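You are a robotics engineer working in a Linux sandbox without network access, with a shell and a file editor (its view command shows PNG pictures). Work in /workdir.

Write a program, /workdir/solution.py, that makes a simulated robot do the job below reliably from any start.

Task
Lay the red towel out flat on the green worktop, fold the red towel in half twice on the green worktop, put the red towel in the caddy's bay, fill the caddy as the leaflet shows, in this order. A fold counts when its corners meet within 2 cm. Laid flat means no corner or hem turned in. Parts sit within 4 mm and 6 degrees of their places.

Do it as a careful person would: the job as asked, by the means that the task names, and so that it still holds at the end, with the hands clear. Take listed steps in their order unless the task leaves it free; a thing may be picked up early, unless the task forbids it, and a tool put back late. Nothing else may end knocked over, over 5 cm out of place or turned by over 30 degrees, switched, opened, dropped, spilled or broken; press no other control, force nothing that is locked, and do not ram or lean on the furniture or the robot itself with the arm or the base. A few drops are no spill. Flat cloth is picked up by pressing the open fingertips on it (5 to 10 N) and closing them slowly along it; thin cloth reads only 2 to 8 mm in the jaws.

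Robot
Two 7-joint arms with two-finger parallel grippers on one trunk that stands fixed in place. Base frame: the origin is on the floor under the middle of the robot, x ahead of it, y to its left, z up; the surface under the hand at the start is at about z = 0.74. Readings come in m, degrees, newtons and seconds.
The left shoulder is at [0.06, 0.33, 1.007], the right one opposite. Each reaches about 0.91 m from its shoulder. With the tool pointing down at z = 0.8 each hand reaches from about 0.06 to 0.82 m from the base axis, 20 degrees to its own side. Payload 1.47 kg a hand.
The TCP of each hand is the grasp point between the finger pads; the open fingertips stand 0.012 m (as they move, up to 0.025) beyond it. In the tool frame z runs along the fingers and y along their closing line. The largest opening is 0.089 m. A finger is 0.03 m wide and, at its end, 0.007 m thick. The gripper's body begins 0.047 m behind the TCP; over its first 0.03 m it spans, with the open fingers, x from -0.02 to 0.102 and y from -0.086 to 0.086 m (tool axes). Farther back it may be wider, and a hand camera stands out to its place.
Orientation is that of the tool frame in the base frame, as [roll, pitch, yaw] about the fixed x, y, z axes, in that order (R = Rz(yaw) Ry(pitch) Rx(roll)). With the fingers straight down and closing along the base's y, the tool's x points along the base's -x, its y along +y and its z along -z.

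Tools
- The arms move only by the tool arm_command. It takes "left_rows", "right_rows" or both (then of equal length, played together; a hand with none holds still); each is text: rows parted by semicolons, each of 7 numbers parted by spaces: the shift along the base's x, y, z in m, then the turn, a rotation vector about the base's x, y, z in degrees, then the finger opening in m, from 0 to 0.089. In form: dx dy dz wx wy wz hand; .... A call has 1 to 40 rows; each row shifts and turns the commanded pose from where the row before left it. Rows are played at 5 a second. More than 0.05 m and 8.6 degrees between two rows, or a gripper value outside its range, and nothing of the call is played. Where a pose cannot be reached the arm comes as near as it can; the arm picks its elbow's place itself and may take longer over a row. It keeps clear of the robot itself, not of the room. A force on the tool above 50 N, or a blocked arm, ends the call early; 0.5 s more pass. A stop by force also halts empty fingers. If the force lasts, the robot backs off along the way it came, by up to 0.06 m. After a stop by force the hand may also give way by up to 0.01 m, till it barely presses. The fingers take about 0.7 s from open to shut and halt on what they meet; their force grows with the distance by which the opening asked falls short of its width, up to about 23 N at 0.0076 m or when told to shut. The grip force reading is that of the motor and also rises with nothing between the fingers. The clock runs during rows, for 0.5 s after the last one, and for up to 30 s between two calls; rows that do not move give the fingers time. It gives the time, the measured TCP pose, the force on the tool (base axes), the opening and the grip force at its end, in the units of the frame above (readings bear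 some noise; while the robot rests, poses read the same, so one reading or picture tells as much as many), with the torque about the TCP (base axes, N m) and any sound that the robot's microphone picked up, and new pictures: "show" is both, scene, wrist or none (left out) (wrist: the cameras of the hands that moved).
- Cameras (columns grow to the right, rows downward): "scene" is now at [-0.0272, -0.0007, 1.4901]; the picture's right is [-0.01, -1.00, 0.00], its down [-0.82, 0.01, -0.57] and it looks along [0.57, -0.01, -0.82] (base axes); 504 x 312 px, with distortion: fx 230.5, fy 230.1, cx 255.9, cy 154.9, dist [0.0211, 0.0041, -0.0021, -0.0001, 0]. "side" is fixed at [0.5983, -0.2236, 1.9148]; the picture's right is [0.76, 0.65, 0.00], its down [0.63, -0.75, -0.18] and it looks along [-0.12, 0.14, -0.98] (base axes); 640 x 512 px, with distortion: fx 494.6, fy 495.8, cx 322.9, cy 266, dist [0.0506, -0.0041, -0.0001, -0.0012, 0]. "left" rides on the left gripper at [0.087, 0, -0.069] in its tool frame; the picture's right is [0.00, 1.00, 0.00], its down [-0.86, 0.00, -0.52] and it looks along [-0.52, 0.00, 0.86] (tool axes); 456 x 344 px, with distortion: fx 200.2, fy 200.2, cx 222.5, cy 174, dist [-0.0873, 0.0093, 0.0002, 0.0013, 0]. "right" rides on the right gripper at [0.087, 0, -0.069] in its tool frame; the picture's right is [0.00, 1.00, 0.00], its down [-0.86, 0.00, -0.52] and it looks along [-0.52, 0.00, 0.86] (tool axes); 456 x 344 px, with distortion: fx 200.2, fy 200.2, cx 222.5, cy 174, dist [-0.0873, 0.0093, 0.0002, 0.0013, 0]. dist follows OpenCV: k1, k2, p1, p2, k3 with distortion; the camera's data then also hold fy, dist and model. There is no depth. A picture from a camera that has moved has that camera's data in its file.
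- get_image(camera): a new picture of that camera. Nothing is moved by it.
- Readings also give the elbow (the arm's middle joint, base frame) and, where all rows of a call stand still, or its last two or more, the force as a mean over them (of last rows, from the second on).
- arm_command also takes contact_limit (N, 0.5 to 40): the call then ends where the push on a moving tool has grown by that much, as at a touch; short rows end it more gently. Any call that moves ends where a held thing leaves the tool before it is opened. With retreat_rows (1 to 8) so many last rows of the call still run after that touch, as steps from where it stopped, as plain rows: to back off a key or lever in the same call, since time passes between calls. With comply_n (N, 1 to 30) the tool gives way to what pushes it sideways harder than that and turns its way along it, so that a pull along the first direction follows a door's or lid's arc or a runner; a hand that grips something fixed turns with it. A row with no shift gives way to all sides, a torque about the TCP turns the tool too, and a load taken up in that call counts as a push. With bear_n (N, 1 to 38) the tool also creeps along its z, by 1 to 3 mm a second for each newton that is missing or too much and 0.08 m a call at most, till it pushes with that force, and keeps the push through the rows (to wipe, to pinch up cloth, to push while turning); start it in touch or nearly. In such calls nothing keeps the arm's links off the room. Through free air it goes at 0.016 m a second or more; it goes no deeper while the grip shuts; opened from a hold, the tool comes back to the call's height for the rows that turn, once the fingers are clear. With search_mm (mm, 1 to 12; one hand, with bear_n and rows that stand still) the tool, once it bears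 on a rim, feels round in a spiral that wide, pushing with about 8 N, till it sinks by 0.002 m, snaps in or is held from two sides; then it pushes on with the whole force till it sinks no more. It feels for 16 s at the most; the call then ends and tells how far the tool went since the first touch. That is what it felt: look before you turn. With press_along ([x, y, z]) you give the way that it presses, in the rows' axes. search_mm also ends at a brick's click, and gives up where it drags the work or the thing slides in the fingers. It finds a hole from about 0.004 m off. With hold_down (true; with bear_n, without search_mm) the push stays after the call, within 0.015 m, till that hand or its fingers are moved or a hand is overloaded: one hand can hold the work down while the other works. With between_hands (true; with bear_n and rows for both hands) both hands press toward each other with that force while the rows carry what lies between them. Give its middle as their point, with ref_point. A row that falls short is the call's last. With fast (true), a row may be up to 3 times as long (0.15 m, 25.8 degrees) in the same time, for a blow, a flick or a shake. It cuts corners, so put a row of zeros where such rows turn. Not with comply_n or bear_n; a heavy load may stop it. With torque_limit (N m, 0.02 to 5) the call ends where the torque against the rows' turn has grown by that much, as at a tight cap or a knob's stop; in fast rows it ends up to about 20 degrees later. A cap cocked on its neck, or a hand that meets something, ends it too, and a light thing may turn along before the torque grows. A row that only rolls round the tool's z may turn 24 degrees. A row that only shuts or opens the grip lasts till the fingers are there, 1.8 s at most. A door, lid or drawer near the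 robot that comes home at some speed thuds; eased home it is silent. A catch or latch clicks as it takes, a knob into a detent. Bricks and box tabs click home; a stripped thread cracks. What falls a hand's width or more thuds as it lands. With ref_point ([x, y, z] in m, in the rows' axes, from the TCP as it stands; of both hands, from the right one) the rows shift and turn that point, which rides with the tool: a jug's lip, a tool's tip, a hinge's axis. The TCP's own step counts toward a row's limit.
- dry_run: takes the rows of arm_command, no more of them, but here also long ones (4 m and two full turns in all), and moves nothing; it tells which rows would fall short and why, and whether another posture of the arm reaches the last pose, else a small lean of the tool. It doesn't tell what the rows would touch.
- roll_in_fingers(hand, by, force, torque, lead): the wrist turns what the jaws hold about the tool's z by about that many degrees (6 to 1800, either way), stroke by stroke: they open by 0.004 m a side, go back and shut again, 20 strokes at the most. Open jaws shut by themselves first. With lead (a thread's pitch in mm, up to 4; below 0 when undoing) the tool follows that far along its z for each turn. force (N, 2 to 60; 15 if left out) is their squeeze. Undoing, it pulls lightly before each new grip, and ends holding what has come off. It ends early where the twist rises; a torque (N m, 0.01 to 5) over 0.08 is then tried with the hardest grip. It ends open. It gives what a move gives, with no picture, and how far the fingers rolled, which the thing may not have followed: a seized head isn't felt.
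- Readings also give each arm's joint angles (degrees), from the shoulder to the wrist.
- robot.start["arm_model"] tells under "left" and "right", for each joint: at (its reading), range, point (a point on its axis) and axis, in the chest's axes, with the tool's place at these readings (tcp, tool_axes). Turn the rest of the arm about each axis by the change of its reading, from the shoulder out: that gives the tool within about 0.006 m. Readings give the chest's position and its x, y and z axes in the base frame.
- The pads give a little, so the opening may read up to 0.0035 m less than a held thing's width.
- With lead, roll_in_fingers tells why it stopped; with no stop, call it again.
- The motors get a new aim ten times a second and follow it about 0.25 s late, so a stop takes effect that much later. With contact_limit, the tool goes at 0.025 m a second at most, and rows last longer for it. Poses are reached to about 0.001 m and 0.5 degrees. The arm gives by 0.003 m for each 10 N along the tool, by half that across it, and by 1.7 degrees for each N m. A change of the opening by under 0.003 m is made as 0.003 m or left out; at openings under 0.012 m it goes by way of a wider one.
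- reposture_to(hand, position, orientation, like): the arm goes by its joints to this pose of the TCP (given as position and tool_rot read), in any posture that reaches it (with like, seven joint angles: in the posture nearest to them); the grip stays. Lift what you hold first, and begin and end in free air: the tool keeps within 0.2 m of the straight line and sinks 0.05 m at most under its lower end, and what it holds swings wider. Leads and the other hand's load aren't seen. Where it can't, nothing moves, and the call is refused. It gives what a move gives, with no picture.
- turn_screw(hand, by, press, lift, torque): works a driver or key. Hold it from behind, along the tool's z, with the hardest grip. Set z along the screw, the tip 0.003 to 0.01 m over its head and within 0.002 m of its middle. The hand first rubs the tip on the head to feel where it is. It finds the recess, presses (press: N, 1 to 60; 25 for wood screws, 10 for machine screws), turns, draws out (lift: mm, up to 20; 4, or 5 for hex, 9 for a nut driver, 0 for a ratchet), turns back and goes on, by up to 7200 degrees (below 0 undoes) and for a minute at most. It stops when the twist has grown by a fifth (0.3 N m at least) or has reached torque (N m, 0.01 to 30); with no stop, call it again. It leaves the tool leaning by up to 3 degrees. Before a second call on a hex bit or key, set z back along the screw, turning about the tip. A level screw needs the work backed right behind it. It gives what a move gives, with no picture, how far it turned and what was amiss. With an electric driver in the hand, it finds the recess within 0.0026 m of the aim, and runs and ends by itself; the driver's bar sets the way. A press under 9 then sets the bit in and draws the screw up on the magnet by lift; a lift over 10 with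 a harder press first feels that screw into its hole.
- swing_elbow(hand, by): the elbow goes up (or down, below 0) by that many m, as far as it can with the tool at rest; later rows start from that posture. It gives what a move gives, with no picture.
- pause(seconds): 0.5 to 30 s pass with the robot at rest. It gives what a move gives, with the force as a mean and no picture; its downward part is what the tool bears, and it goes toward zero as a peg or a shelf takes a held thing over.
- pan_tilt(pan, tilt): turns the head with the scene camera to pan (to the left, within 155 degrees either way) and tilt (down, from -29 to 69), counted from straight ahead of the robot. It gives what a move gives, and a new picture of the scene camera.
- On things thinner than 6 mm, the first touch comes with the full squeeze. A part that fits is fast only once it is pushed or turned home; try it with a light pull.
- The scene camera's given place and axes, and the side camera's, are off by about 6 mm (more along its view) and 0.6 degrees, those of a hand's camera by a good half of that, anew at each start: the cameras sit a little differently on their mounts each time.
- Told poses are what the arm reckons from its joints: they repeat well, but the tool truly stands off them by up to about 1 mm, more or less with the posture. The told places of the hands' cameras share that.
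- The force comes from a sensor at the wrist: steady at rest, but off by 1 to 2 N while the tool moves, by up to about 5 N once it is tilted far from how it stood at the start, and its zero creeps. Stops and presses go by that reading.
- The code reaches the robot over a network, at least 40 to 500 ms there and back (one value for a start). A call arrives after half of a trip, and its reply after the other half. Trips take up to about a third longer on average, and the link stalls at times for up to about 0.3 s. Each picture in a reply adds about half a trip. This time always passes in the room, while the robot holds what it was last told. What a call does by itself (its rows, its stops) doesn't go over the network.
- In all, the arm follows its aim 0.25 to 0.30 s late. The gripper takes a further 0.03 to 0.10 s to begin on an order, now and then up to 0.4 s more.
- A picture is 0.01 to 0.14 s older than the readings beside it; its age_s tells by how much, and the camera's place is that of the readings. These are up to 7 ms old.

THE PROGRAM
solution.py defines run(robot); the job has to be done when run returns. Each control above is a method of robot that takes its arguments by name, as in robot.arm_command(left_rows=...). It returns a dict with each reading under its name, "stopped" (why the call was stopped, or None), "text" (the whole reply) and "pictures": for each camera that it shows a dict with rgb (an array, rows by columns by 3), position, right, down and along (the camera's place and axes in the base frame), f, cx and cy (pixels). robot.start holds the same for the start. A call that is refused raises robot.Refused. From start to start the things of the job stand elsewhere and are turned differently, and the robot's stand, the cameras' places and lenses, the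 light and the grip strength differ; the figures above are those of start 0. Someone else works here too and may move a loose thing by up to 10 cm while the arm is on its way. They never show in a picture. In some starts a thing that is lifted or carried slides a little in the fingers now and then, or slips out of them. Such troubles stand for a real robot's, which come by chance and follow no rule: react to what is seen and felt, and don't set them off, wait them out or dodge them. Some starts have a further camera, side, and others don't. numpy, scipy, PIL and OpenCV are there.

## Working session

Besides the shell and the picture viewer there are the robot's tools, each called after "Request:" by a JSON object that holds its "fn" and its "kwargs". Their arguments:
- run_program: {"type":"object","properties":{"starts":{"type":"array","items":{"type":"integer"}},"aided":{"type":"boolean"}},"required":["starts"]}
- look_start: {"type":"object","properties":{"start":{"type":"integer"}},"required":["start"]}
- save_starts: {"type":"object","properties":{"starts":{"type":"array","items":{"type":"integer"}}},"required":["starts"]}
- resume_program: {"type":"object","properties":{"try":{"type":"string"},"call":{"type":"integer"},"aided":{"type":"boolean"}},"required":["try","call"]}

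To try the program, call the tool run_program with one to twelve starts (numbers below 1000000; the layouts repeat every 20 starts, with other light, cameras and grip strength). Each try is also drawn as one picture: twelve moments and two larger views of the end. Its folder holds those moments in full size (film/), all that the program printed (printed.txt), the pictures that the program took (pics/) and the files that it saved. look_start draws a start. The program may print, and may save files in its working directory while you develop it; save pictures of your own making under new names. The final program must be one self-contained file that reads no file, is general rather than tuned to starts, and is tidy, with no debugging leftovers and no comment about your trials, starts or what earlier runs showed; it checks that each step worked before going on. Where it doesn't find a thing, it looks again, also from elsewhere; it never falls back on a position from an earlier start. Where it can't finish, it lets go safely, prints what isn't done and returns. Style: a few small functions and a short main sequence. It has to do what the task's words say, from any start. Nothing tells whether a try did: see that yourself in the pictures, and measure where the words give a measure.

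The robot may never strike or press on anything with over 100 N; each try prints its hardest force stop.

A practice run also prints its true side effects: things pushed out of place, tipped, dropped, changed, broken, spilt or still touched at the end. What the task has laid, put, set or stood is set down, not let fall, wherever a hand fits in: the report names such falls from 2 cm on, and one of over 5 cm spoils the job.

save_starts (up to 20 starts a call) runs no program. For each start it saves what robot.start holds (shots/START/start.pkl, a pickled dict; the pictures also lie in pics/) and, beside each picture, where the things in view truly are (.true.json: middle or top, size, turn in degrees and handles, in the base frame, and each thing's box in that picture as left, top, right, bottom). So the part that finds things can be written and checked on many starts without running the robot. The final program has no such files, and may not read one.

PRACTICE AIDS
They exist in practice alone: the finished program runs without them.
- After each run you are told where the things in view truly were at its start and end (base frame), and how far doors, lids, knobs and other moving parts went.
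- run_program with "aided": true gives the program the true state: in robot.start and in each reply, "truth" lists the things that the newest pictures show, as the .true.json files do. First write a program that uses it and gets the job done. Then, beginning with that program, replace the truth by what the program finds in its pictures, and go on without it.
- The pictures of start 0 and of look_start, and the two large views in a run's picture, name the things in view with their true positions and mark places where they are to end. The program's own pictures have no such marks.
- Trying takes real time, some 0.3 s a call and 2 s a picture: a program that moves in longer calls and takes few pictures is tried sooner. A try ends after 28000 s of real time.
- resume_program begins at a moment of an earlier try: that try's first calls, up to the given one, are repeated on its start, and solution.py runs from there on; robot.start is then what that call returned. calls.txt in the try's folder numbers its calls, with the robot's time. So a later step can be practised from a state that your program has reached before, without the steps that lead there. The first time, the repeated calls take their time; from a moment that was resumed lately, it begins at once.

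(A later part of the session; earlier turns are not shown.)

```bash
cd /workdir; cat src/g_towel.py
```

```text
# ---------------------------------------------------------------- pinching cloth

TOUCH = TABLE + 0.029
SIDE = {LEFT: 1, RIGHT: -1}


def work_corner(scene):
    """The near right corner of the place where the towel is worked on."""
    return np.array([max(scene.room.front + 0.03, 0.27), free_from(scene) + 0.035])


def stand_aside(arms, scene):
    """Take the right hand, low down, out from under the left arm and out of its view."""
    travel(arms, RIGHT, pose((max(scene.room.front + 0.1, 0.35), free_from(scene) - 0.12), 0.87, 0, OPEN), 0.87)


def slide_fingers(arms, shifts, openings, force):
    """Go through openings with the fingertips pressed on the cloth, while each hand drifts by its shift."""
    shares = np.diff([openings[0]] + openings) / (openings[-1] - openings[0])
    sway = {hand: 0.0006 * unit(arms.at(hand)[3]) for hand in shifts}
    arms.play({hand: [[*(shift * share + sway[hand] * (-1) ** n), 0, 0, 0, 0, opening]
                      for n, (opening, share) in enumerate(zip(openings, shares))] for hand, shift in shifts.items()}, bear_n=force)


def pinch(arms, grips, shifts, force=7):
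    """Set the open fingertips on the cloth and close them along it."""
    arms.move({hand: [changed(grip, (0, 0, 0.025)), grip] for hand, grip in grips.items()})
    wide = next(iter(grips.values()))[6]
    slide_fingers(arms, shifts, [wide, *np.arange(wide, 0.0125, -0.007), 0, 0], force)


def smooth_out(arms, shifts, wide):
    """Open the fingers on the cloth so that they wipe the pinched ridge flat, and lift them off."""
    slide_fingers(arms, shifts, [0, 0, 0.013, *np.linspace(0.02, wide, int(wide / 0.009) + 1)], 3.5)
    arms.move({hand: [changed(arms.at(hand), (0, 0, 0.06))] for hand in shifts}, step=0.03)


def stroke(arms, scene, hand, points, headings):
    """The poses that take the shut fingertips through these points and turn them so, with the hand best placed."""
    def cost(poses):
        if not all(wrist_allows(hand, p) and reachable(hand, p) for p in poses):
            return np.inf
        tight = max(0.03 - min(clearance(scene, p) for p in poses), 0)
        return 50 * tight + abs(poses[0][3] - arms.at(hand)[3]) / 300 + max(abs(p[3] - azimuth(hand, p)) for p in poses) / 200

    choices = [[over_tips(in_reach(hand, pose(xy, TOUCH + 0.005, heading + turn, 0))) for xy, heading in zip(points, headings)]
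               for turn in range(-360, 361, 90)]
    return min(choices, key=cost)


def drag(arms, strokes):
    """Press the fingertips on the cloth at each hand's first pose and draw it along through the others."""
    for hand, poses in strokes.items():
        travel(arms, hand, changed(poses[0], z=0.81), 0.85)
    arms.move({hand: poses[:1] for hand, poses in strokes.items()}, 0.02)
    arms.move({hand: poses[:1] * 3 + poses for hand, poses in strokes.items()}, 0.018, bear_n=5)
    arms.move({hand: [changed(arms.at(hand), (0, 0, 0.06))] for hand in strokes}, 0.03)


def has_cloth(arms, hand):
    return arms.opening[hand] == 0 and arms.width(hand) > 0.0013


def over_tips(p):
    """The pose moved so that its shut fingertips come where its TCP was."""
    return changed(p, -0.02 * attitude(p).apply(UP)[:2])


def holding(hand, xy, z, heading):
    """The pose whose shut fingertips are over this place; on the worktop they stay level with each other."""
    return over_tips(in_reach(hand, pose(xy, z, heading, 0), heading if z < TOUCH + 0.01 else None))


def carry(arms, paths, step=0.035, rest=0):
    if arms.move(paths, step, rest) or not all(has_cloth(arms, hand) for hand in paths):
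        raise Failed("the towel slipped")


def look_at_towel(arms, scene, hand, spot, height):
    """The towel's outline, from over this spot or else from higher up over the whole free worktop."""
    for xy, up in ((spot, height), (work_corner(scene) + [0.15, 0.25], 0.55), (work_corner(scene) + [0.15, -0.1], 0.55)):
        try:
            return Cloth(look_from(arms, hand, xy, up), scene)
        except Failed as failure:
            missing = failure
    raise missing


def survey_towel(arms, scene):
    return look_at_towel(arms, scene, LEFT, work_corner(scene) + [0.18, 0.27], 0.5)


def let_towel_go(arms, scene):
    """Lower whatever the hands still hold onto the free worktop, and open them."""
    aloft = [hand for hand in SIDE if has_cloth(arms, hand) and arms.at(hand)[2] > TOUCH + 0.03]
    if aloft:
        middle = np.mean([arms.at(hand)[:2] for hand in aloft], axis=0)
        corner = work_corner(scene)
        shift = np.array([corner[0] + 0.15, max(middle[1], corner[1] + 0.06)]) - middle
        arms.move({hand: [holding(hand, arms.at(hand)[:2] + shift, z, arms.at(hand)[3]) for z in (arms.at(hand)[2], TOUCH + 0.02)]
                   for hand in aloft}, 0.03)
    arms.move({hand: [changed(arms.at(hand), opening=0.055)] for hand in SIDE}, rest=2)
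    arms.move({hand: [changed(arms.at(hand), (0, 0, up))] for hand, up in ((LEFT, 0.1), (RIGHT, 0.05))})


# ---------------------------------------------------------------- laying the towel flat

def flaw(tip):
    """How unlike a flat corner of the towel a tip of the outline is."""
    return abs(tip.angle - 92) / 50 + 100 * tip.bent + 30 * tip.blunt + 2 * max(tip.askew - 0.38, 0)


def tug(arms, scene, cloth, goal, inward):
    """Draw the towel to a goal by the tip that points most that way; the worktop's friction rolls its folds out."""
    rim = [Tip(xy, bearing(cloth.middle - xy), 180, 0.02, 0.01, 1) for xy in cloth.edge[cloth.visible][::30]]
    for tip in sorted(cloth.tips() + rim, key=lambda tip: flaw(tip) + abs(wrap(bearing(cloth.middle - tip.xy) - inward)) / 30):
        start = tip.xy + 0.03 * unit(tip.inward)
        turn = np.clip(wrap(inward + wrap(bearing(tip.xy - goal) - inward) / 3 - tip.inward), -80, 80)
        poses = stroke(arms, scene, LEFT, [start, goal], [tip.inward, tip.inward + turn])
        if start[0] > scene.room.front + 0.015 and length(poses[0][4:6]) < 35 and clearance(scene, poses[0]) > 0.005:
            log('draw', round(flaw(tip), 2), tip)  #DEV
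            return drag(arms, {LEFT: poses})
    raise Failed("the towel lies out of reach")


def bring_in(arms, scene, cloth):
    """Draw the open towel by the middle of its right side to where both hands reach it."""
    heading = cloth.frame(90)[0]
    start = cloth.sides(90)[0][0].mean(0) + 0.03 * unit(heading)
    goal = work_corner(scene) + [TOWEL_WIDTH / 2 + 0.01, 0.03]
    drag(arms, {LEFT: stroke(arms, scene, LEFT, [start, goal], [heading, 90])})


def lay_flat(arms, scene):
    """Tug the towel toward each corner of the free worktop in turn till it lies flat; gives its outline."""
    room = scene.room
    near, far = max(room.front + 0.07, 0.27), min(room.front + 0.4, 0.71)
    right = free_from(scene) + 0.04
    left = min(room.left - 0.1, right + 0.62)
    there_and_back = [(((near, right), 55), ((far, left), -125)), (((far, right + 0.02), 125), ((near, left), -55))]
    stand_aside(arms, scene)
    cloth = survey_towel(arms, scene)
    for goals in there_and_back * 4:
        for goal, inward in goals:
            tug(arms, scene, cloth, np.array(goal), inward)
            cloth = survey_towel(arms, scene)
        if cloth.is_flat():
            bring_in(arms, scene, cloth)
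            cloth = survey_towel(arms, scene)
            log('laid')  #DEV
            if cloth.is_flat():
                return cloth
    raise Failed("the towel did not come to lie flat")


# ---------------------------------------------------------------- folding

def on_line(middle, z, heading, span):
    """The poses of both hands on the ends of a line, cameras facing apart."""
    ends = {hand: middle + side * unit(heading) * span / 2 for hand, side in SIDE.items()}
    return {hand: holding(hand, end, z, turnable(hand, end, heading + 90 - SIDE[hand] * 90)) for hand, end in ends.items()}


def pinch_line(arms, ends, opening):
    """Pinch a ridge along the line from the right hand's end to the left hand's."""
    grips = on_line(ends.mean(0), TOUCH + 0.002, bearing(ends[1] - ends[0]), length(ends[1] - ends[0]))
    grips = {hand: changed(grip, opening=opening) for hand, grip in grips.items()}
    for hand, z in ((LEFT, 0.92), (RIGHT, 0.83)):
        travel(arms, hand, changed(grips[hand], z=z), 0.86)
    for aside in (0, 0.005, -0.005):
        pinch(arms, {hand: changed(grip, aside * unit(grip[3] + 90)) for hand, grip in grips.items()}, dict.fromkeys(grips, np.zeros(2)))
        grips = {hand: grip for hand, grip in grips.items() if not 0.0013 < arms.width(hand) < (0.0095 if opening > 0.06 else 0.02)}
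        if not grips:
            return
        smooth_out(arms, dict.fromkeys(grips, np.zeros(2)), opening)
    raise Failed("the fold line could not be pinched")


def fold(arms, ends, opening, hang_at, heading, half):
    """Lift the towel by the line that halves it, so that the halves hang together, and draw them out on the worktop."""
    pinch_line(arms, ends, opening)
    span, way = length(ends[1] - ends[0]), unit(heading + 90)
    path = (0, half + 0.006), (0.015, half - 0.015), (half + 0.02, 0.021), (half + 0.055, 0.003)
    legs = [on_line(ends.mean(0), 0.83, bearing(ends[1] - ends[0]), span)]
    legs += [on_line(hang_at + way * ahead, TOUCH + up, heading, span) for ahead, up in path]
    carry(arms, {hand: [leg[hand] for leg in legs[:2]] for hand in SIDE}, 0.03, 3)
    SNAP(arms)  #DEV
    carry(arms, {hand: [leg[hand] for leg in legs[2:]] for hand in SIDE}, 0.025)
    arms.move({hand: [changed(legs[-1][hand], way * 0.3 * opening, opening=0.6 * opening)] for hand in SIDE}, 0.006, 1)
    arms.move({hand: [changed(arms.at(hand), way * 0.01, z=z)] for hand, z in ((LEFT, 0.92), (RIGHT, 0.85))}, 0.025)


def fold_twice(arms, scene, flat, opening, bias):
    """Fold the flat towel across its length and then across its width; gives the outline of the stack."""
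    corner = work_corner(scene)
    fold(arms, flat.halving_line(0, (0.016, 0.016), 0), 0.05, corner + [0.19, -0.01], 5, TOWEL_LENGTH / 2)
    stand_aside(arms, scene)
    doubled = look_at_towel(arms, scene, LEFT, corner + [0.18, 0.17], 0.45)
    log('doubled')  #DEV
    hang_at = (min(scene.room.front + 0.43, 0.68), corner[1] + 0.15)
    fold(arms, doubled.halving_line(90, (0.022, 0.016), bias), opening, hang_at, 90, TOWEL_WIDTH / 2)
    park(arms, LEFT)
    return look_at_towel(arms, scene, RIGHT, hang_at - np.array([0.14, 0]), 0.3)


# ---------------------------------------------------------------- stowing

def stow(arms, scene, stack):
    """Take the stack by the end with its corners and draw it into the bay, in over the caddy's rim."""
    heading, local = stack.frame(0)
    corner = stack.middle + turned([np.percentile(local[:, 0], 90), np.percentile(local[:, 1], 8)], heading)
    grip = pose(corner + turned([-0.018 - 0.044, 0.02], heading), TOUCH + 0.005, heading - 90, 0.088)
    travel(arms, RIGHT, changed(grip, z=0.84), 0.86)
    pinch(arms, {RIGHT: grip}, {RIGHT: 0.044 * unit(heading)}, 10)
    SNAP(arms)  #DEV
    way = -45 + wrap(scene.caddy[2] + 90 + 45, 180)
    here = arms.at(RIGHT)

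    def over_bay(ahead, z, lean):
        return in_reach(RIGHT, pose(on_caddy(scene.caddy, BAY) + turned([ahead, 0.035], way), z, way, 0, lean * unit(way)), way)

    lifted = [in_reach(RIGHT, changed(here, ahead * unit(here[3]), z=z, lean=lean * unit(here[3])), here[3])
              for ahead, z, lean in ((0, 0.82, 0), (0.05, 1.0, 20))]
    carry(arms, {RIGHT: lifted + [over_bay(-0.1, 1.03, 30)]}, 0.03, 2)
    SNAP(arms)  #DEV
    carry(arms, {RIGHT: [over_bay(-0.1, 0.95, 30), over_bay(-0.01, 0.85, 25), over_bay(0.06, 0.8, 20), over_bay(0.085, 0.783, 15)]}, 0.02)
    SNAP(arms)  #DEV
    smooth_out(arms, {RIGHT: -0.044 * unit(way + 90)}, 0.088)
```

```bash
cd /workdir; cat src/f_cloth.py src/e_scene.py
```

```text
# ---------------------------------------------------------------- seeing the towel

TOWEL_LENGTH, TOWEL_WIDTH, STRIPE_PITCH = 0.45, 0.30, 0.05
Tip = namedtuple("Tip", "xy inward angle blunt bent askew")


class Cloth:
    """The towel's outline on the worktop, as a view shows it, with a point each millimetre."""

    def __init__(self, view, scene):
        room = scene.room
        self.plan = plan = Plan(view, (room.front - 0.06, free_from(scene) - 0.2), (room.front + 0.57, room.left), TABLE + 0.002)
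        off_caddy = (abs(turned(plan.xy - scene.caddy[:2], -scene.caddy[2])) > CADDY_HALF + 0.012).any(-1)
        off_leaflet = (plan.xy[..., 0] < room.leaflet_foot - 0.015) | (plan.xy[..., 1] > room.leaflet_left + 0.03)
        cover = np.exp(plan.light - worktop_nearby(plan, plan.light)) * (plan.red + 1.5 * plan.blue)
        red = ((cover > 0.37) | (plan.red > 0.6)) & ndimage.binary_dilation(plan.red > 0.6, iterations=13)
        red &= off_caddy & off_leaflet & (plan.xy[..., 0] > room.front + 0.004)
        patches = blobs(ndimage.binary_opening(ndimage.binary_closing(red, iterations=2), iterations=2), 1500)
        if not patches:
            raise Failed("the towel was not found")
        self.mask = ndimage.binary_fill_holes(patches[0])
        self.middle, self.area = plan.xy[self.mask].mean(0), self.mask.sum() * plan.step ** 2
        cells = max(cv2.findContours(np.uint8(self.mask), cv2.RETR_EXTERNAL, cv2.CHAIN_APPROX_NONE)[0], key=len)[:, 0, ::-1]
        self.edge = evenly(ndimage.gaussian_filter1d(plan.low + cells * plan.step, 1.5, axis=0, mode="wrap"))
        self.visible = plan.sample(ndimage.binary_erosion(plan.seen, iterations=5) * 1.0, self.edge) > 0.5

    def tips(self):
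        """The pointed places of the outline."""
        before, after = (np.roll(self.edge, k, axis=0) - self.edge for k in (25, -25))
        opening = (bearing(before.T) - bearing(after.T)) % 360
        sharpest = (opening == ndimage.minimum_filter1d(opening, 45, mode="wrap")) & (opening < 140)
        in_view = ndimage.minimum_filter1d(self.visible, 51, mode="wrap")
        return [self.tip_at(index) for index in np.flatnonzero(sharpest & in_view)]

    def tip_at(self, index):
        sides = [self.edge.take(index + way * np.arange(8, 45), axis=0, mode="wrap") for way in (-1, 1)]
        middles = [side.mean(0) for side in sides]
        ways = [np.linalg.svd(side - m)[2][0] for side, m in zip(sides, middles)]
        ways = [way * np.sign(way @ (m - self.edge[index])) for way, m in zip(ways, middles)]
        bent = max(np.std((side - m) @ turned(way, 90)) for side, m, way in zip(sides, middles, ways))
        meeting = middles[0] + ways[0] * np.linalg.lstsq(np.array([ways[0], -ways[1]]).T, middles[1] - middles[0], rcond=None)[0][0]
        near = self.edge.take(index + np.arange(-20, 21), axis=0, mode="wrap")
        angle = (bearing(ways[0]) - bearing(ways[1])) % 360
        inward = bearing(ways[1]) + angle / 2
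        xy = near[(near @ unit(inward)).argmin()]
        return Tip(xy, inward, angle, length(near - meeting).min(), bent, self.askew(xy + 0.04 * unit(inward), inward + 45))

    def askew(self, xy, heading):
        """How little the stripes round a place run along and across a heading, from 0 to 2."""
        near = ndimage.binary_erosion(self.mask & self.plan.seen, iterations=4) & (length(self.plan.xy - xy) < 0.045)
        along, across = np.gradient(self.plan.red)
        slope = (along + 1j * across)[near] * np.exp(-1j * np.radians(heading))
        return 1 - np.sum(abs(slope) ** 2 * np.cos(4 * np.angle(slope))) / (np.sum(abs(slope) ** 2) + 1e-9)

    def frame(self, heading):
        """The bearing, near this one, of a side of the rectangle round the outline, and the outline along and across it."""
        heading += wrap(cv2.minAreaRect(np.float32(self.edge * 1000))[2] - heading, 90)
        return heading, turned(self.edge - self.middle, -heading)

    def thread(self, heading):
        """A map of the distance along the weave in about this direction, read from the stripes that cross it."""
        plain = (self.plan.xy - self.middle) @ unit(heading)
        inner = ndimage.binary_erosion(self.mask, iterations=3) & self.plan.seen
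        wave = np.where(inner, self.plan.red - self.plan.red[inner].mean(), 0) * np.exp(-2j * np.pi * plain / STRIPE_PITCH)
        wave = ndimage.gaussian_filter(wave, 22)
        return plain + np.angle(wave / wave[inner].mean()) * STRIPE_PITCH / (2 * np.pi)

    def sides(self, heading):
        """For the outline's two sides that face against and along a heading: their points and their places on the weave."""
        heading, local = self.frame(heading)
        low, high = local.min(0), local.max(0)
        between = (local[:, 1] > low[1] + 0.035) & (local[:, 1] < high[1] - 0.035)
        sides = [self.edge[between & (way * local[:, 0] > 0)] for way in (-1, 1)]
        thread = self.thread(heading)
        return sides, [self.plan.sample(thread, side) for side in sides], thread

    def is_flat(self):
        """Whether the outline follows a rectangle of the weave all round, and that has the towel's full size."""
        if not self.visible.all() or self.area < 0.9 * TOWEL_LENGTH * TOWEL_WIDTH:
            return False
        (_, xs, across), (_, ys, along) = self.sides(0), self.sides(90)
        low = np.array([np.percentile(places[0], 25) for places in (xs, ys)])
        high = np.array([np.percentile(places[1], 75) for places in (xs, ys)])
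        full = outline((low + high) / 2 + box(*(high - low) / 2), 100)
        shown = np.stack([self.plan.sample(thread, self.edge) for thread in (across, along)], -1)
        log('flat', round(length(full[:, None] - shown).min(1).max() * 1000, 1), high - low)  #DEV
        return length(full[:, None] - shown).min(1).max() < 0.0075 and (high - low > [TOWEL_WIDTH - 0.017, TOWEL_LENGTH - 0.017]).all()

    def halving_line(self, heading, insets, bias):
        """The ends, so far inside the outline, of the thread in about this direction that halves the cloth."""
        _, ends, thread = self.sides(heading + 90)
        half = np.mean([np.median(end) for end in ends]) + bias
        heading = self.frame(heading)[0]
        inside = [side + way * inset * unit(heading) for side, way, inset in zip(self.sides(heading)[0], (1, -1), insets)]
        return np.array([side[np.argsort(abs(self.plan.sample(thread, side) - half))[:15]].mean(0) for side in inside])


def evenly(loop):
    """A closed line with its points a millimetre apart."""
    loop = np.vstack([loop, loop[:1]])
    along = np.append(0, np.cumsum(length(np.diff(loop, axis=0))))
    return np.stack([np.interp(np.arange(0, along[-1], 0.001), along, values) for values in loop.T], -1)


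# ---------------------------------------------------------------- keeping clear, looking about

def shell(low, high):
    """Points on the faces of a box, about 2 cm apart."""
    axes = [np.linspace(a, b, int((b - a) / 0.02) + 2) for a, b in zip(low, high)]
    points = np.stack(np.meshgrid(*axes), -1).reshape(-1, 3)
    return points[(np.isclose(points, low) | np.isclose(points, high)).any(1)]


HAND_BODY = np.vstack([shell((-0.02, -0.086, -0.077), (0.102, 0.086, -0.047)),
                       shell((-0.05, -0.06, -0.15), (0.115, 0.06, -0.077))])


def hand_points(p, load=None):
    half = max(p[6] / 2, load.radius if load else 0)
    finger = np.array([[x, half + y, z] for x in (-0.015, 0.015) for y, z in ((0.008, 0.015), (0.012, -0.015), (0.03, -0.045))])
    points = [HAND_BODY, finger, finger * [1, -1, 1]]
    if load:
        points.append(surface([(0, load.radius), (0.04, load.radius)], Place(load.grip * UP, -UP)))
    return attitude(p).apply(np.vstack(points)) + p[:3]


def clearance(scene, p, load=None, but=None):
    """The gap between the hand with its load and the walls, leaflet, caddy and condiments other than one."""
    room, points = scene.room, hand_points(p, load)
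    x, y, z = points.T
    leaflet = [0.94 * (room.leaflet_foot - x) + 0.34 * (z - TABLE), y - room.leaflet_left, room.right + 0.1 - y, z - TABLE - 0.27]
    caddy = [*(abs(turned(points[:, :2] - scene.caddy[:2], -scene.caddy[2])) - CADDY_HALF).T, z - RIM]
    gaps = [y - room.right, room.left - y, room.leaflet_foot + 0.2 - x, np.max(leaflet, axis=0), np.max(caddy, axis=0)]
    for item, place in scene.places:
        if item is not but:
            up = np.clip((points - place.foot) @ place.axis, 0, item.height - item.radius)
            gaps.append(length(points - place.foot - np.outer(up, place.axis)) - item.radius)
    return np.min(gaps)


def wrist_allows(hand, p):
    return abs(p[3] - azimuth(hand, p)) < 168


def viewpoint(hand, xy, height, heading=0.0):
    """The pose whose camera sees this place from above, at this height over the worktop."""
    way = unit(heading)
    for lean in (20, 12, 4, -4, -12):
        back = 0.087 - 0.0015 * lean + height * np.tan(np.radians(lean - 15))
        p = pose(xy - way * back, TABLE + height - 0.095, heading, OPEN, way * lean)
        if wrist_out(hand, p) > 0.15:
            break
    return in_reach(hand, p)


def travel(arms, hand, goal, over):
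    """Go to a pose: up, across at no less than a height, and down."""
    start = arms.at(hand)
    high = [in_reach(hand, changed(p, z=max(start[2], goal[2], over))) for p in (start, goal)]
    if arms.move({hand: high + [goal]}):
        raise Failed(f"the {hand} hand did not get to its place")


def look_from(arms, hand, xy, height, heading=0.0, over=0.95):
    travel(arms, hand, viewpoint(hand, np.asarray(xy, float), height, heading), over)
    return arms.look(hand)


Scene = namedtuple("Scene", "room caddy places")
REST = {LEFT: pose((0.33, 0.3), 1.27, 0, OPEN, (20, 0)), RIGHT: pose((0.33, -0.33), 1.27, 0, OPEN, (20, 0))}


def park(arms, hand):
    travel(arms, hand, in_reach(hand, pose((0.38, 1.1 * SHOULDER[hand][1]), 1.12, 0, OPEN)), 0.95)


def get_ready(arms):
    """Bring both hands to rest above the worktop, cameras forward, and survey it."""
    arms.move({hand: [changed(arms.at(hand), z=1.1), changed(REST[hand], z=1.15, heading=arms.at(hand)[3], lean=(0, 0))] for hand in REST})
    for hand in REST:
        arms.unwind(hand, REST[hand])
    views = {hand: arms.look(hand) for hand in REST}
    room = find_room(views.values())
    return Scene(room, locate_caddy(arms, room, [views[RIGHT]]), [])


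def locate_caddy(arms, room, views=(), empty=range(4)):
    spots = [(room.front + x, room.right + y) for x, y in ((0.17, 0.45), (0.22, 0.35), (0.2, 0.55))]
    for view in chain(views, (look_from(arms, RIGHT, spot, 0.42) for spot in spots)):
        caddy = find_caddy(view, room, empty)
        if caddy is not None:
            return caddy
    raise Failed("the caddy was not found")


def calibrate(arms, scene, hand):
    """Find where the hand's camera sits, from its fingertips against the bare worktop."""
    for x, y in ((0.2, 0.0), (0.26, 0.05), (0.23, -0.03)):
        spot = (scene.room.front + x, free_from(scene) + 0.1 + y)
        travel(arms, hand, in_reach(hand, pose(spot, 0.86, 0, OPEN)), 1.05)
        shift, contrast = camera_shift(arms.look(hand), arms.width(hand))
        log('shift', hand, shift * 1000, contrast)  #DEV
        if contrast > 0.3 and length(shift) < 0.015:
            arms.camera_shift[hand] = shift
            break
    park(arms, hand)


def free_from(scene):
    """The y from which the worktop, to the left of the caddy and the leaflet, is free for the towel."""
    return max(on_caddy(scene.caddy, box(*CADDY_HALF))[:, 1].max() + 0.04, scene.room.leaflet_left + 0.08)
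```

```bash
cd /workdir; cat src/b_view.py src/c_room.py src/d_items.py
```

```text
# ---------------------------------------------------------------- pictures

MOUNT = np.array([0.0868, 0.0, -0.07])
CAMERA_AXES = np.array([[0, 1, 0], [-0.856, 0, -0.517], [-0.517, 0, 0.856]])


class View:
    """A hand camera's picture, with colours told against the worktop's green."""

    def __init__(self, picture, shift, opening):
        self.picture = picture
        self.tool_axes = CAMERA_AXES.T @ np.array([picture["right"], picture["down"], picture["along"]])
        self.eye = picture["position"] + shift @ self.tool_axes
        rgb = cv2.GaussianBlur(picture["rgb"].astype(np.float32), (0, 0), 0.7) + 3
        tones = np.log(np.dstack([rgb[..., 0] / rgb[..., 1], rgb[..., 2] / rgb[..., 1], rgb.mean(-1)]))
        green = (abs(tones[..., 0] + tones[..., 1] + 0.38) < 0.13) & (abs(tones[..., 1] + 0.26) < 0.18) & (tones[..., 2] > 3.5)
        worktop = np.median(tones[green], axis=0) if green.sum() > 500 else np.array([-0.1, -0.26, 4.8], np.float32)
        self.tones = tones - worktop
        self.clear = np.ones(green.shape, np.uint8)
        self.clear[199:] = 0
        if opening > 0.085:
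            self.clear[:300, 165:280] = 1

    def pixels(self, points):
        p = self.picture
        rays = np.asarray(points, float) - self.eye
        depth = np.maximum(rays @ p["along"], 1e-6)
        x, y = rays @ p["right"] / depth, rays @ p["down"] / depth
        k1, k2, p1, p2, k3 = p["dist"]
        r2 = np.minimum(x * x + y * y, 4)
        radial = 1 + r2 * (k1 + r2 * (k2 + r2 * k3))
        columns = p["f"] * (x * radial + 2 * p1 * x * y + p2 * (r2 + 2 * x * x)) + p["cx"]
        rows = p["fy"] * (y * radial + p1 * (r2 + 2 * y * y) + 2 * p2 * x * y) + p["cy"]
        return np.array([rows, columns])



class Plan:
    """A view redrawn as a map of a level plane; what the camera does not see is NaN."""

    def __init__(self, view, low, high, z=TABLE, step=0.001):
        self.low, self.z, self.step, self.eye = np.array(low), z, step, view.eye
        self.xy = grid(low, high, step)
        rows, columns = view.pixels(np.dstack([self.xy, np.full(self.xy.shape[:2], z)])).astype(np.float32)
        tones = cv2.remap(view.tones, columns, rows, cv2.INTER_LINEAR)
        self.seen = cv2.remap(view.clear, columns, rows, cv2.INTER_NEAREST) > 0
        tones[~self.seen] = np.nan
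        self.red, self.blue, self.light = np.moveaxis(tones, -1, 0)

    def cells(self, xy):
        return (np.asarray(xy) - self.low) / self.step

    def sample(self, layer, xy):
        return ndimage.map_coordinates(layer, np.moveaxis(self.cells(xy), -1, 0), order=1, cval=np.nan, output=float)

    def shadow(self, points):
        """Where points in space are seen on the plane."""
        return self.eye[:2] + (points[:, :2] - self.eye[:2]) * (self.eye[2] - self.z) / (self.eye[2] - points[:, 2:])


def grid(low, high, step):
    return np.stack(np.meshgrid(np.arange(low[0], high[0], step), np.arange(low[1], high[1], step), indexing="ij"), -1)


def circle(radius, count=24):
    return radius * unit(np.linspace(0, 360, count, endpoint=False)).T


def box(half_x, half_y):
    return np.array([[1, 1], [-1, 1], [-1, -1], [1, -1], [1, 1]]) * [half_x, half_y]


def ramp(values, zero, one):
    return np.clip((values - zero) / (one - zero), 0, 1)


def blobs(mask, least):
    """The connected parts of a mask that have at least so many cells, the largest first."""
    labels, _ = ndimage.label(mask)
    sizes = np.bincount(labels.ravel())[1:]
    return [labels == index + 1 for index in np.argsort(-sizes) if sizes[index] >= least]


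def outline(corners, count):
    return np.concatenate([np.linspace(a, b, count + 2)[1:-1] for a, b in zip(corners, corners[1:])])


def climb(score, start, steps):
    """The parameters near the start that give the highest score."""
    simplex = np.vstack([np.zeros(len(start)), np.eye(len(start))])
    found = optimize.minimize(lambda v: -score(start + v * steps), simplex[0], method="Nelder-Mead",
                              options={"initial_simplex": simplex, "xatol": 0.02, "fatol": 1e-3})
    return start + found.x * steps


def finger_edges(opening, margin):
    """Points round the silhouette of both open fingertips, in the tool frame."""
    front, back, tip = 0.016 + margin, 0.0132 + margin, 0.0097 + margin
    inner, outer = opening / 2 - margin, opening / 2 + 0.0075 + margin
    edge = outline(np.array([[front, outer, -0.004], [front, outer, tip], [front, inner, tip],
                             [-back, inner, tip], [-back, inner, -0.008]]), 8)
    return np.vstack([edge, edge * [1, -1, 1]])


def camera_shift(view, opening):
    """How far the camera sits from its told place, from where it sees the fingertips, and how clearly it does."""
    def contrast(shift, margin):
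        inside, outside = (view.pixels(view.eye + (finger_edges(opening, m) - MOUNT - shift) @ view.tool_axes)
                           for m in (-margin, margin))
        return np.mean(ndimage.map_coordinates(shade, outside, order=1) - ndimage.map_coordinates(shade, inside, order=1))

    shade = np.exp(view.tones[..., 2])
    shift = np.zeros(3)
    for margin in (0.005, 0.002, 0.0007):
        shift = climb(lambda s: contrast(s, margin), shift, margin)
    return shift, contrast(shift, 0.002)


# ---------------------------------------------------------------- worktop and caddy

Room = namedtuple("Room", "front right left leaflet_foot leaflet_left")
RIM, HOLE_FLOOR = TABLE + 0.034, TABLE + 0.006
CADDY_HALF = np.array([0.137, 0.142])
RACK_EDGE = 0.062
BAY = np.array([-0.034, 0.0])
HOLES = np.array([[0.0992, 0.1037], [0.0992, 0.0327], [0.0992, -0.0374], [0.0992, -0.1037]])
HOLE_RADII = (0.0242, 0.0242, 0.0195, 0.0195)


def find_room(views):
    """The worktop's front and ends and the leaflet's foot, from the green in views of both halves."""
    plans = [Plan(view, (0.1, -0.95), (1.0, 0.95), step=0.004) for view in views]
    green = np.any([ndimage.gaussian_filter(np.nan_to_num(abs(p.red) + abs(p.blue), nan=1), 1) < 0.14 for p in plans], axis=0)
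    green = np.any(blobs(ndimage.binary_opening(green, iterations=2), 400) or [green], axis=0)
    x, y = plans[0].xy[:, 0, 0], plans[0].xy[0, :, 1]
    across = green.sum(0) > 25
    if across.sum() < 150:
        raise Failed("the worktop was not found")
    right, left = y[across][[0, -1]]
    front = np.percentile(x[green.argmax(0)][across], 10)
    foot = np.percentile(x[-1 - green[::-1].argmax(0)][across & (abs(y - right - 0.26) < 0.07)], 85)
    beside_leaflet = green[abs(x - foot - 0.025) < 0.015].any(0) & (y > right + 0.35)
    return Room(front, right, left, foot, y[beside_leaflet.argmax()])


def on_caddy(caddy, points):
    """Base-frame places of points given in the frame of the caddy, which is [x, y, yaw]."""
    return caddy[:2] + turned(points, caddy[2])


def caddy_template(yaw, step):
    """Weights that are positive on the caddy's rack and rim, negative in its holes and round it."""
    cells = turned(grid((-0.22, -0.22), (0.22 + step / 2,) * 2, step), -yaw)
    outside = (abs(cells) - CADDY_HALF).max(-1)
    holes = np.any([length(cells - hole) < radius for hole, radius in zip(HOLES, HOLE_RADII)], axis=0)
    wood = (outside < 0) & ((outside > -0.007) | (cells[..., 0] > RACK_EDGE))
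    weights = np.where(holes, -2.0, wood * 1.0) - 0.7 * ((outside > 0.003) & (outside < 0.02))
    return np.float32(weights / weights.clip(0).sum())


def step_up(plan, layer, low, high, usual):
    """How much a layer rises from some points to others; one strong rise counts as 1."""
    return np.nansum(np.tanh((plan.sample(layer, high) - plan.sample(layer, low)) / usual))


def hole_contrast(plan, xy, index, margin):
    return step_up(plan, plan.light, xy + circle(HOLE_RADII[index] - margin), xy + circle(HOLE_RADII[index] + margin), 0.6)


def caddy_contrast(plan, caddy, margin, empty):
    """How well the caddy's outer edge and its empty holes lie on edges in the plan."""
    outside, inside = (on_caddy(caddy, outline(box(*CADDY_HALF + m), 16)) for m in (margin, -margin))
    holes = on_caddy(caddy, HOLES)
    return 0.5 * step_up(plan, plan.red, outside, inside, 0.3) + sum(hole_contrast(plan, holes[i], i, margin) for i in empty)


def find_caddy(view, room, empty=range(4)):
    """The caddy's place, or None."""
    coarse = Plan(view, (room.front - 0.15, room.right), (room.front + 0.5, room.right + 1.0), RIM, 0.004)
    wood = (abs(coarse.red - 0.39) < 0.14) & (abs(coarse.blue + 0.12) < 0.15) & (coarse.light > -0.5)
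    wood = np.float32(wood & (coarse.xy[..., 0] > room.front - 0.03))
    matches = np.array([cv2.matchTemplate(wood, caddy_template(yaw, 0.004), cv2.TM_CCORR) for yaw in range(0, 360, 4)])
    turn, *cell = np.unravel_index(matches.argmax(), matches.shape)
    log('caddy match', matches.max())  #DEV
    if matches.max() < 0.3:
        return None
    caddy = np.array([*(coarse.low + 0.22 + np.array(cell) * 0.004), 4.0 * turn])
    fine = Plan(view, caddy[:2] - 0.22, caddy[:2] + 0.22, RIM)
    for margin in (0.004, 0.0015):
        caddy = climb(lambda c: caddy_contrast(fine, c, margin, empty), caddy, np.array([1, 1, 300]) * margin)
    return caddy


# ---------------------------------------------------------------- finding the condiments

def worktop_nearby(plan, layer):
    """What a layer reads on the bare worktop round each cell."""
    bare = (abs(plan.red) < 0.09) & (abs(plan.red + plan.blue) < 0.13) & (plan.light > -0.6)
    return ndimage.uniform_filter(np.where(bare, layer, 0), 70) / (ndimage.uniform_filter(bare * 1.0, 70) + 1e-3)


def is_red(plan):
    return ramp(plan.red, 0.35, 0.85)


def is_yellow(plan):
    return ramp(-plan.blue, 0.15, 0.6) * ramp(plan.red, 0.7, 0.5)


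def is_black(plan):
    return ramp(worktop_nearby(plan, plan.light) - plan.light, 0.2, 0.6) * ramp(plan.red, 0.35, 0.2)


def is_silvery(plan):
    pale = plan.red + plan.blue
    return ramp(pale, worktop_nearby(plan, pale) + 0.04, 0.2) * ramp(plan.red, 0.28, 0.2) * ramp(plan.light, -0.7, -0.4)


# A part is a colour test and a convex profile of (height, radius) pairs; grip is the TCP's height over the foot.
Item = namedtuple("Item", "name radius height grip parts")
BOTTLE = [(0.001, 0.018), (0.005, 0.0235), (0.099, 0.0235), (0.131, 0.0173)]
NOZZLE = [(0.131, 0.007), (0.156, 0.002)]
POT = [(0.001, 0.0185), (0.058, 0.0185)]
CAP = [(0.068, 0.019), (0.083, 0.013)]
LEAFLET_ORDER = (
    Item("ketchup bottle", 0.0235, 0.156, 0.114, [(is_red, NOZZLE), (is_red, BOTTLE)]),
    Item("mustard bottle", 0.0235, 0.156, 0.114, [(is_yellow, NOZZLE), (is_yellow, BOTTLE)]),
    Item("salt pot", 0.019, 0.083, 0.068, [(is_silvery, CAP), (is_silvery, POT)]),
    Item("pepper pot", 0.019, 0.083, 0.068, [(is_silvery, CAP), (is_black, POT)]),
)
Place = namedtuple("Place", "foot axis")


def surface(profile, place):
    """Points on the rings of a profile that is set on a place."""
    first = np.cross(place.axis, [1, 0, 0] if abs(place.axis[2]) > 0.5 else UP)
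    frame = np.array([first, np.cross(place.axis, first)]) / length(first)
    return np.vstack([place.foot + height * place.axis + circle(radius) @ frame for height, radius in profile])


def ground_under(caddy, xy, radius=0.0):
    """Height of what a thing of this radius rests on: the worktop, the towel in the bay, the rack or a hole's floor."""
    local = turned(xy - caddy[:2], -caddy[2])
    if (abs(local) > CADDY_HALF).any():
        return TABLE
    if local[0] < RACK_EDGE:
        return HOLE_FLOOR + 0.004
    in_hole = (length(HOLES - local) < 0.006) & (np.array(HOLE_RADII) > radius)
    return HOLE_FLOOR if radius and in_hole.any() else RIM


def item_colours(plan, room, caddy, item):
    """For each part, +1 where its colour shows, -1 where another does, and 0 where that tells nothing."""
    x, y = np.moveaxis(plan.xy, -1, 0)
    beyond = (x < room.front + 0.01) | (x > room.leaflet_foot - 0.012) | (y < room.right + 0.012)
    over_caddy = (abs(turned(plan.xy - caddy[:2], -caddy[2])) < CADDY_HALF + 0.02).all(-1)
    doubtful = {is_red: over_caddy & (plan.red < 1.15), is_yellow: False, is_silvery: beyond, is_black: beyond}
    colours = [(np.nan_to_num(2 * test(plan) - 1), doubtful[test]) for test, _ in item.parts]
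    return [np.where(doubt, np.minimum(colour, 0), colour) for colour, doubt in colours]


def silhouette_match(plan, colours, item, place):
    """For each part, the sum of its colour over its silhouette, and the silhouette's area."""
    hulls = [plan.cells(plan.shadow(surface(profile, place))) for _, profile in item.parts]
    low = np.maximum(np.vstack(hulls).min(0).astype(int) - 2, 0)
    window = tuple(slice(a, max(a, b)) for a, b in zip(low, np.vstack(hulls).max(0).astype(int) + 3))
    covered = np.zeros(plan.seen[window].shape)
    sums = np.zeros((len(hulls), 2))
    for index, hull in enumerate(hulls if covered.size else []):
        mask = np.zeros(covered.shape, np.uint8)
        cv2.fillConvexPoly(mask, cv2.convexHull(np.int32((hull - low)[:, ::-1] * 16)), 255, cv2.LINE_AA, 4)
        share = np.maximum(mask / 255 - covered, 0)
        covered += share
        sums[index] = np.sum(share * colours[index][window]), np.sum(share * plan.seen[window])
    return sums


def item_guesses(plan, colours, item):
    """Rough middles of the item, standing (x, y) and lying (x, y, bearing), from the patches of its colours."""
    patches = ndimage.binary_opening(np.max(colours, axis=0) > 0, iterations=4)
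    for patch in [p for p in blobs(patches, 400) if (colours[0][p] > 0).sum() > 150][:5]:
        seen_at = plan.xy[patch].mean(0)
        standing, lying = (seen_at + (plan.eye[:2] - seen_at) * up / (plan.eye[2] - TABLE) for up in (0.55 * item.height, item.radius))
        way = bearing(np.linalg.svd(plan.xy[patch] - seen_at, full_matrices=False)[2][0])
        yield from (standing, np.append(lying, way), np.append(lying, way + 180))


def find_item(views, room, caddy, item, guess=None):
    """The item's place, standing or lying, or None; with a guess it is only sought there."""
    def place_of(v):
        if len(v) == 2:
            return Place(np.append(v, ground_under(caddy, v, item.radius)), UP)
        foot = v[:2] - unit(v[2]) * item.height / 2
        return Place(np.append(foot, ground_under(caddy, v[:2]) + item.radius), np.append(unit(v[2]), 0))

    def match(v):
        return sum(silhouette_match(plan, c, item, place_of(v)) for plan, c in zip(plans, colours))

    def convincing(sums):
        if guess is not None:
            return (sums[:, 0] > 0.4 * sums[:, 1] + 200).any()
        return sums[:, 0].sum() > 0.4 * sums[:, 1].sum() and sums[-1, 0] > 0.15 * sums[-1, 1] + 20

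    window = [(room.front - 0.08, room.right - 0.06), (room.leaflet_foot + 0.1, room.leaflet_left + 0.35)]
    plans = [Plan(view, *(window if guess is None else (guess[:2] - 0.16, guess[:2] + 0.16))) for view in views]
    colours = [item_colours(plan, room, caddy, item) for plan in plans]
    guesses = [guess] if guess is not None else [g for plan, c in zip(plans, colours) for g in item_guesses(plan, c, item)]
    fits = [climb(lambda v: match(v)[:, 0].sum() / 1000, g, np.array([0.008, 0.008, 8])[:len(g)]) for g in guesses]
    log('item', item.name, [(v.round(3).tolist(), match(v).round().tolist()) for v in sorted(fits, key=lambda v: -match(v)[:, 0].sum())[:3]])  #DEV
    fits = [v for v in fits if convincing(match(v))]
    return place_of(max(fits, key=lambda v: match(v)[:, 0].sum())) if fits else None
```

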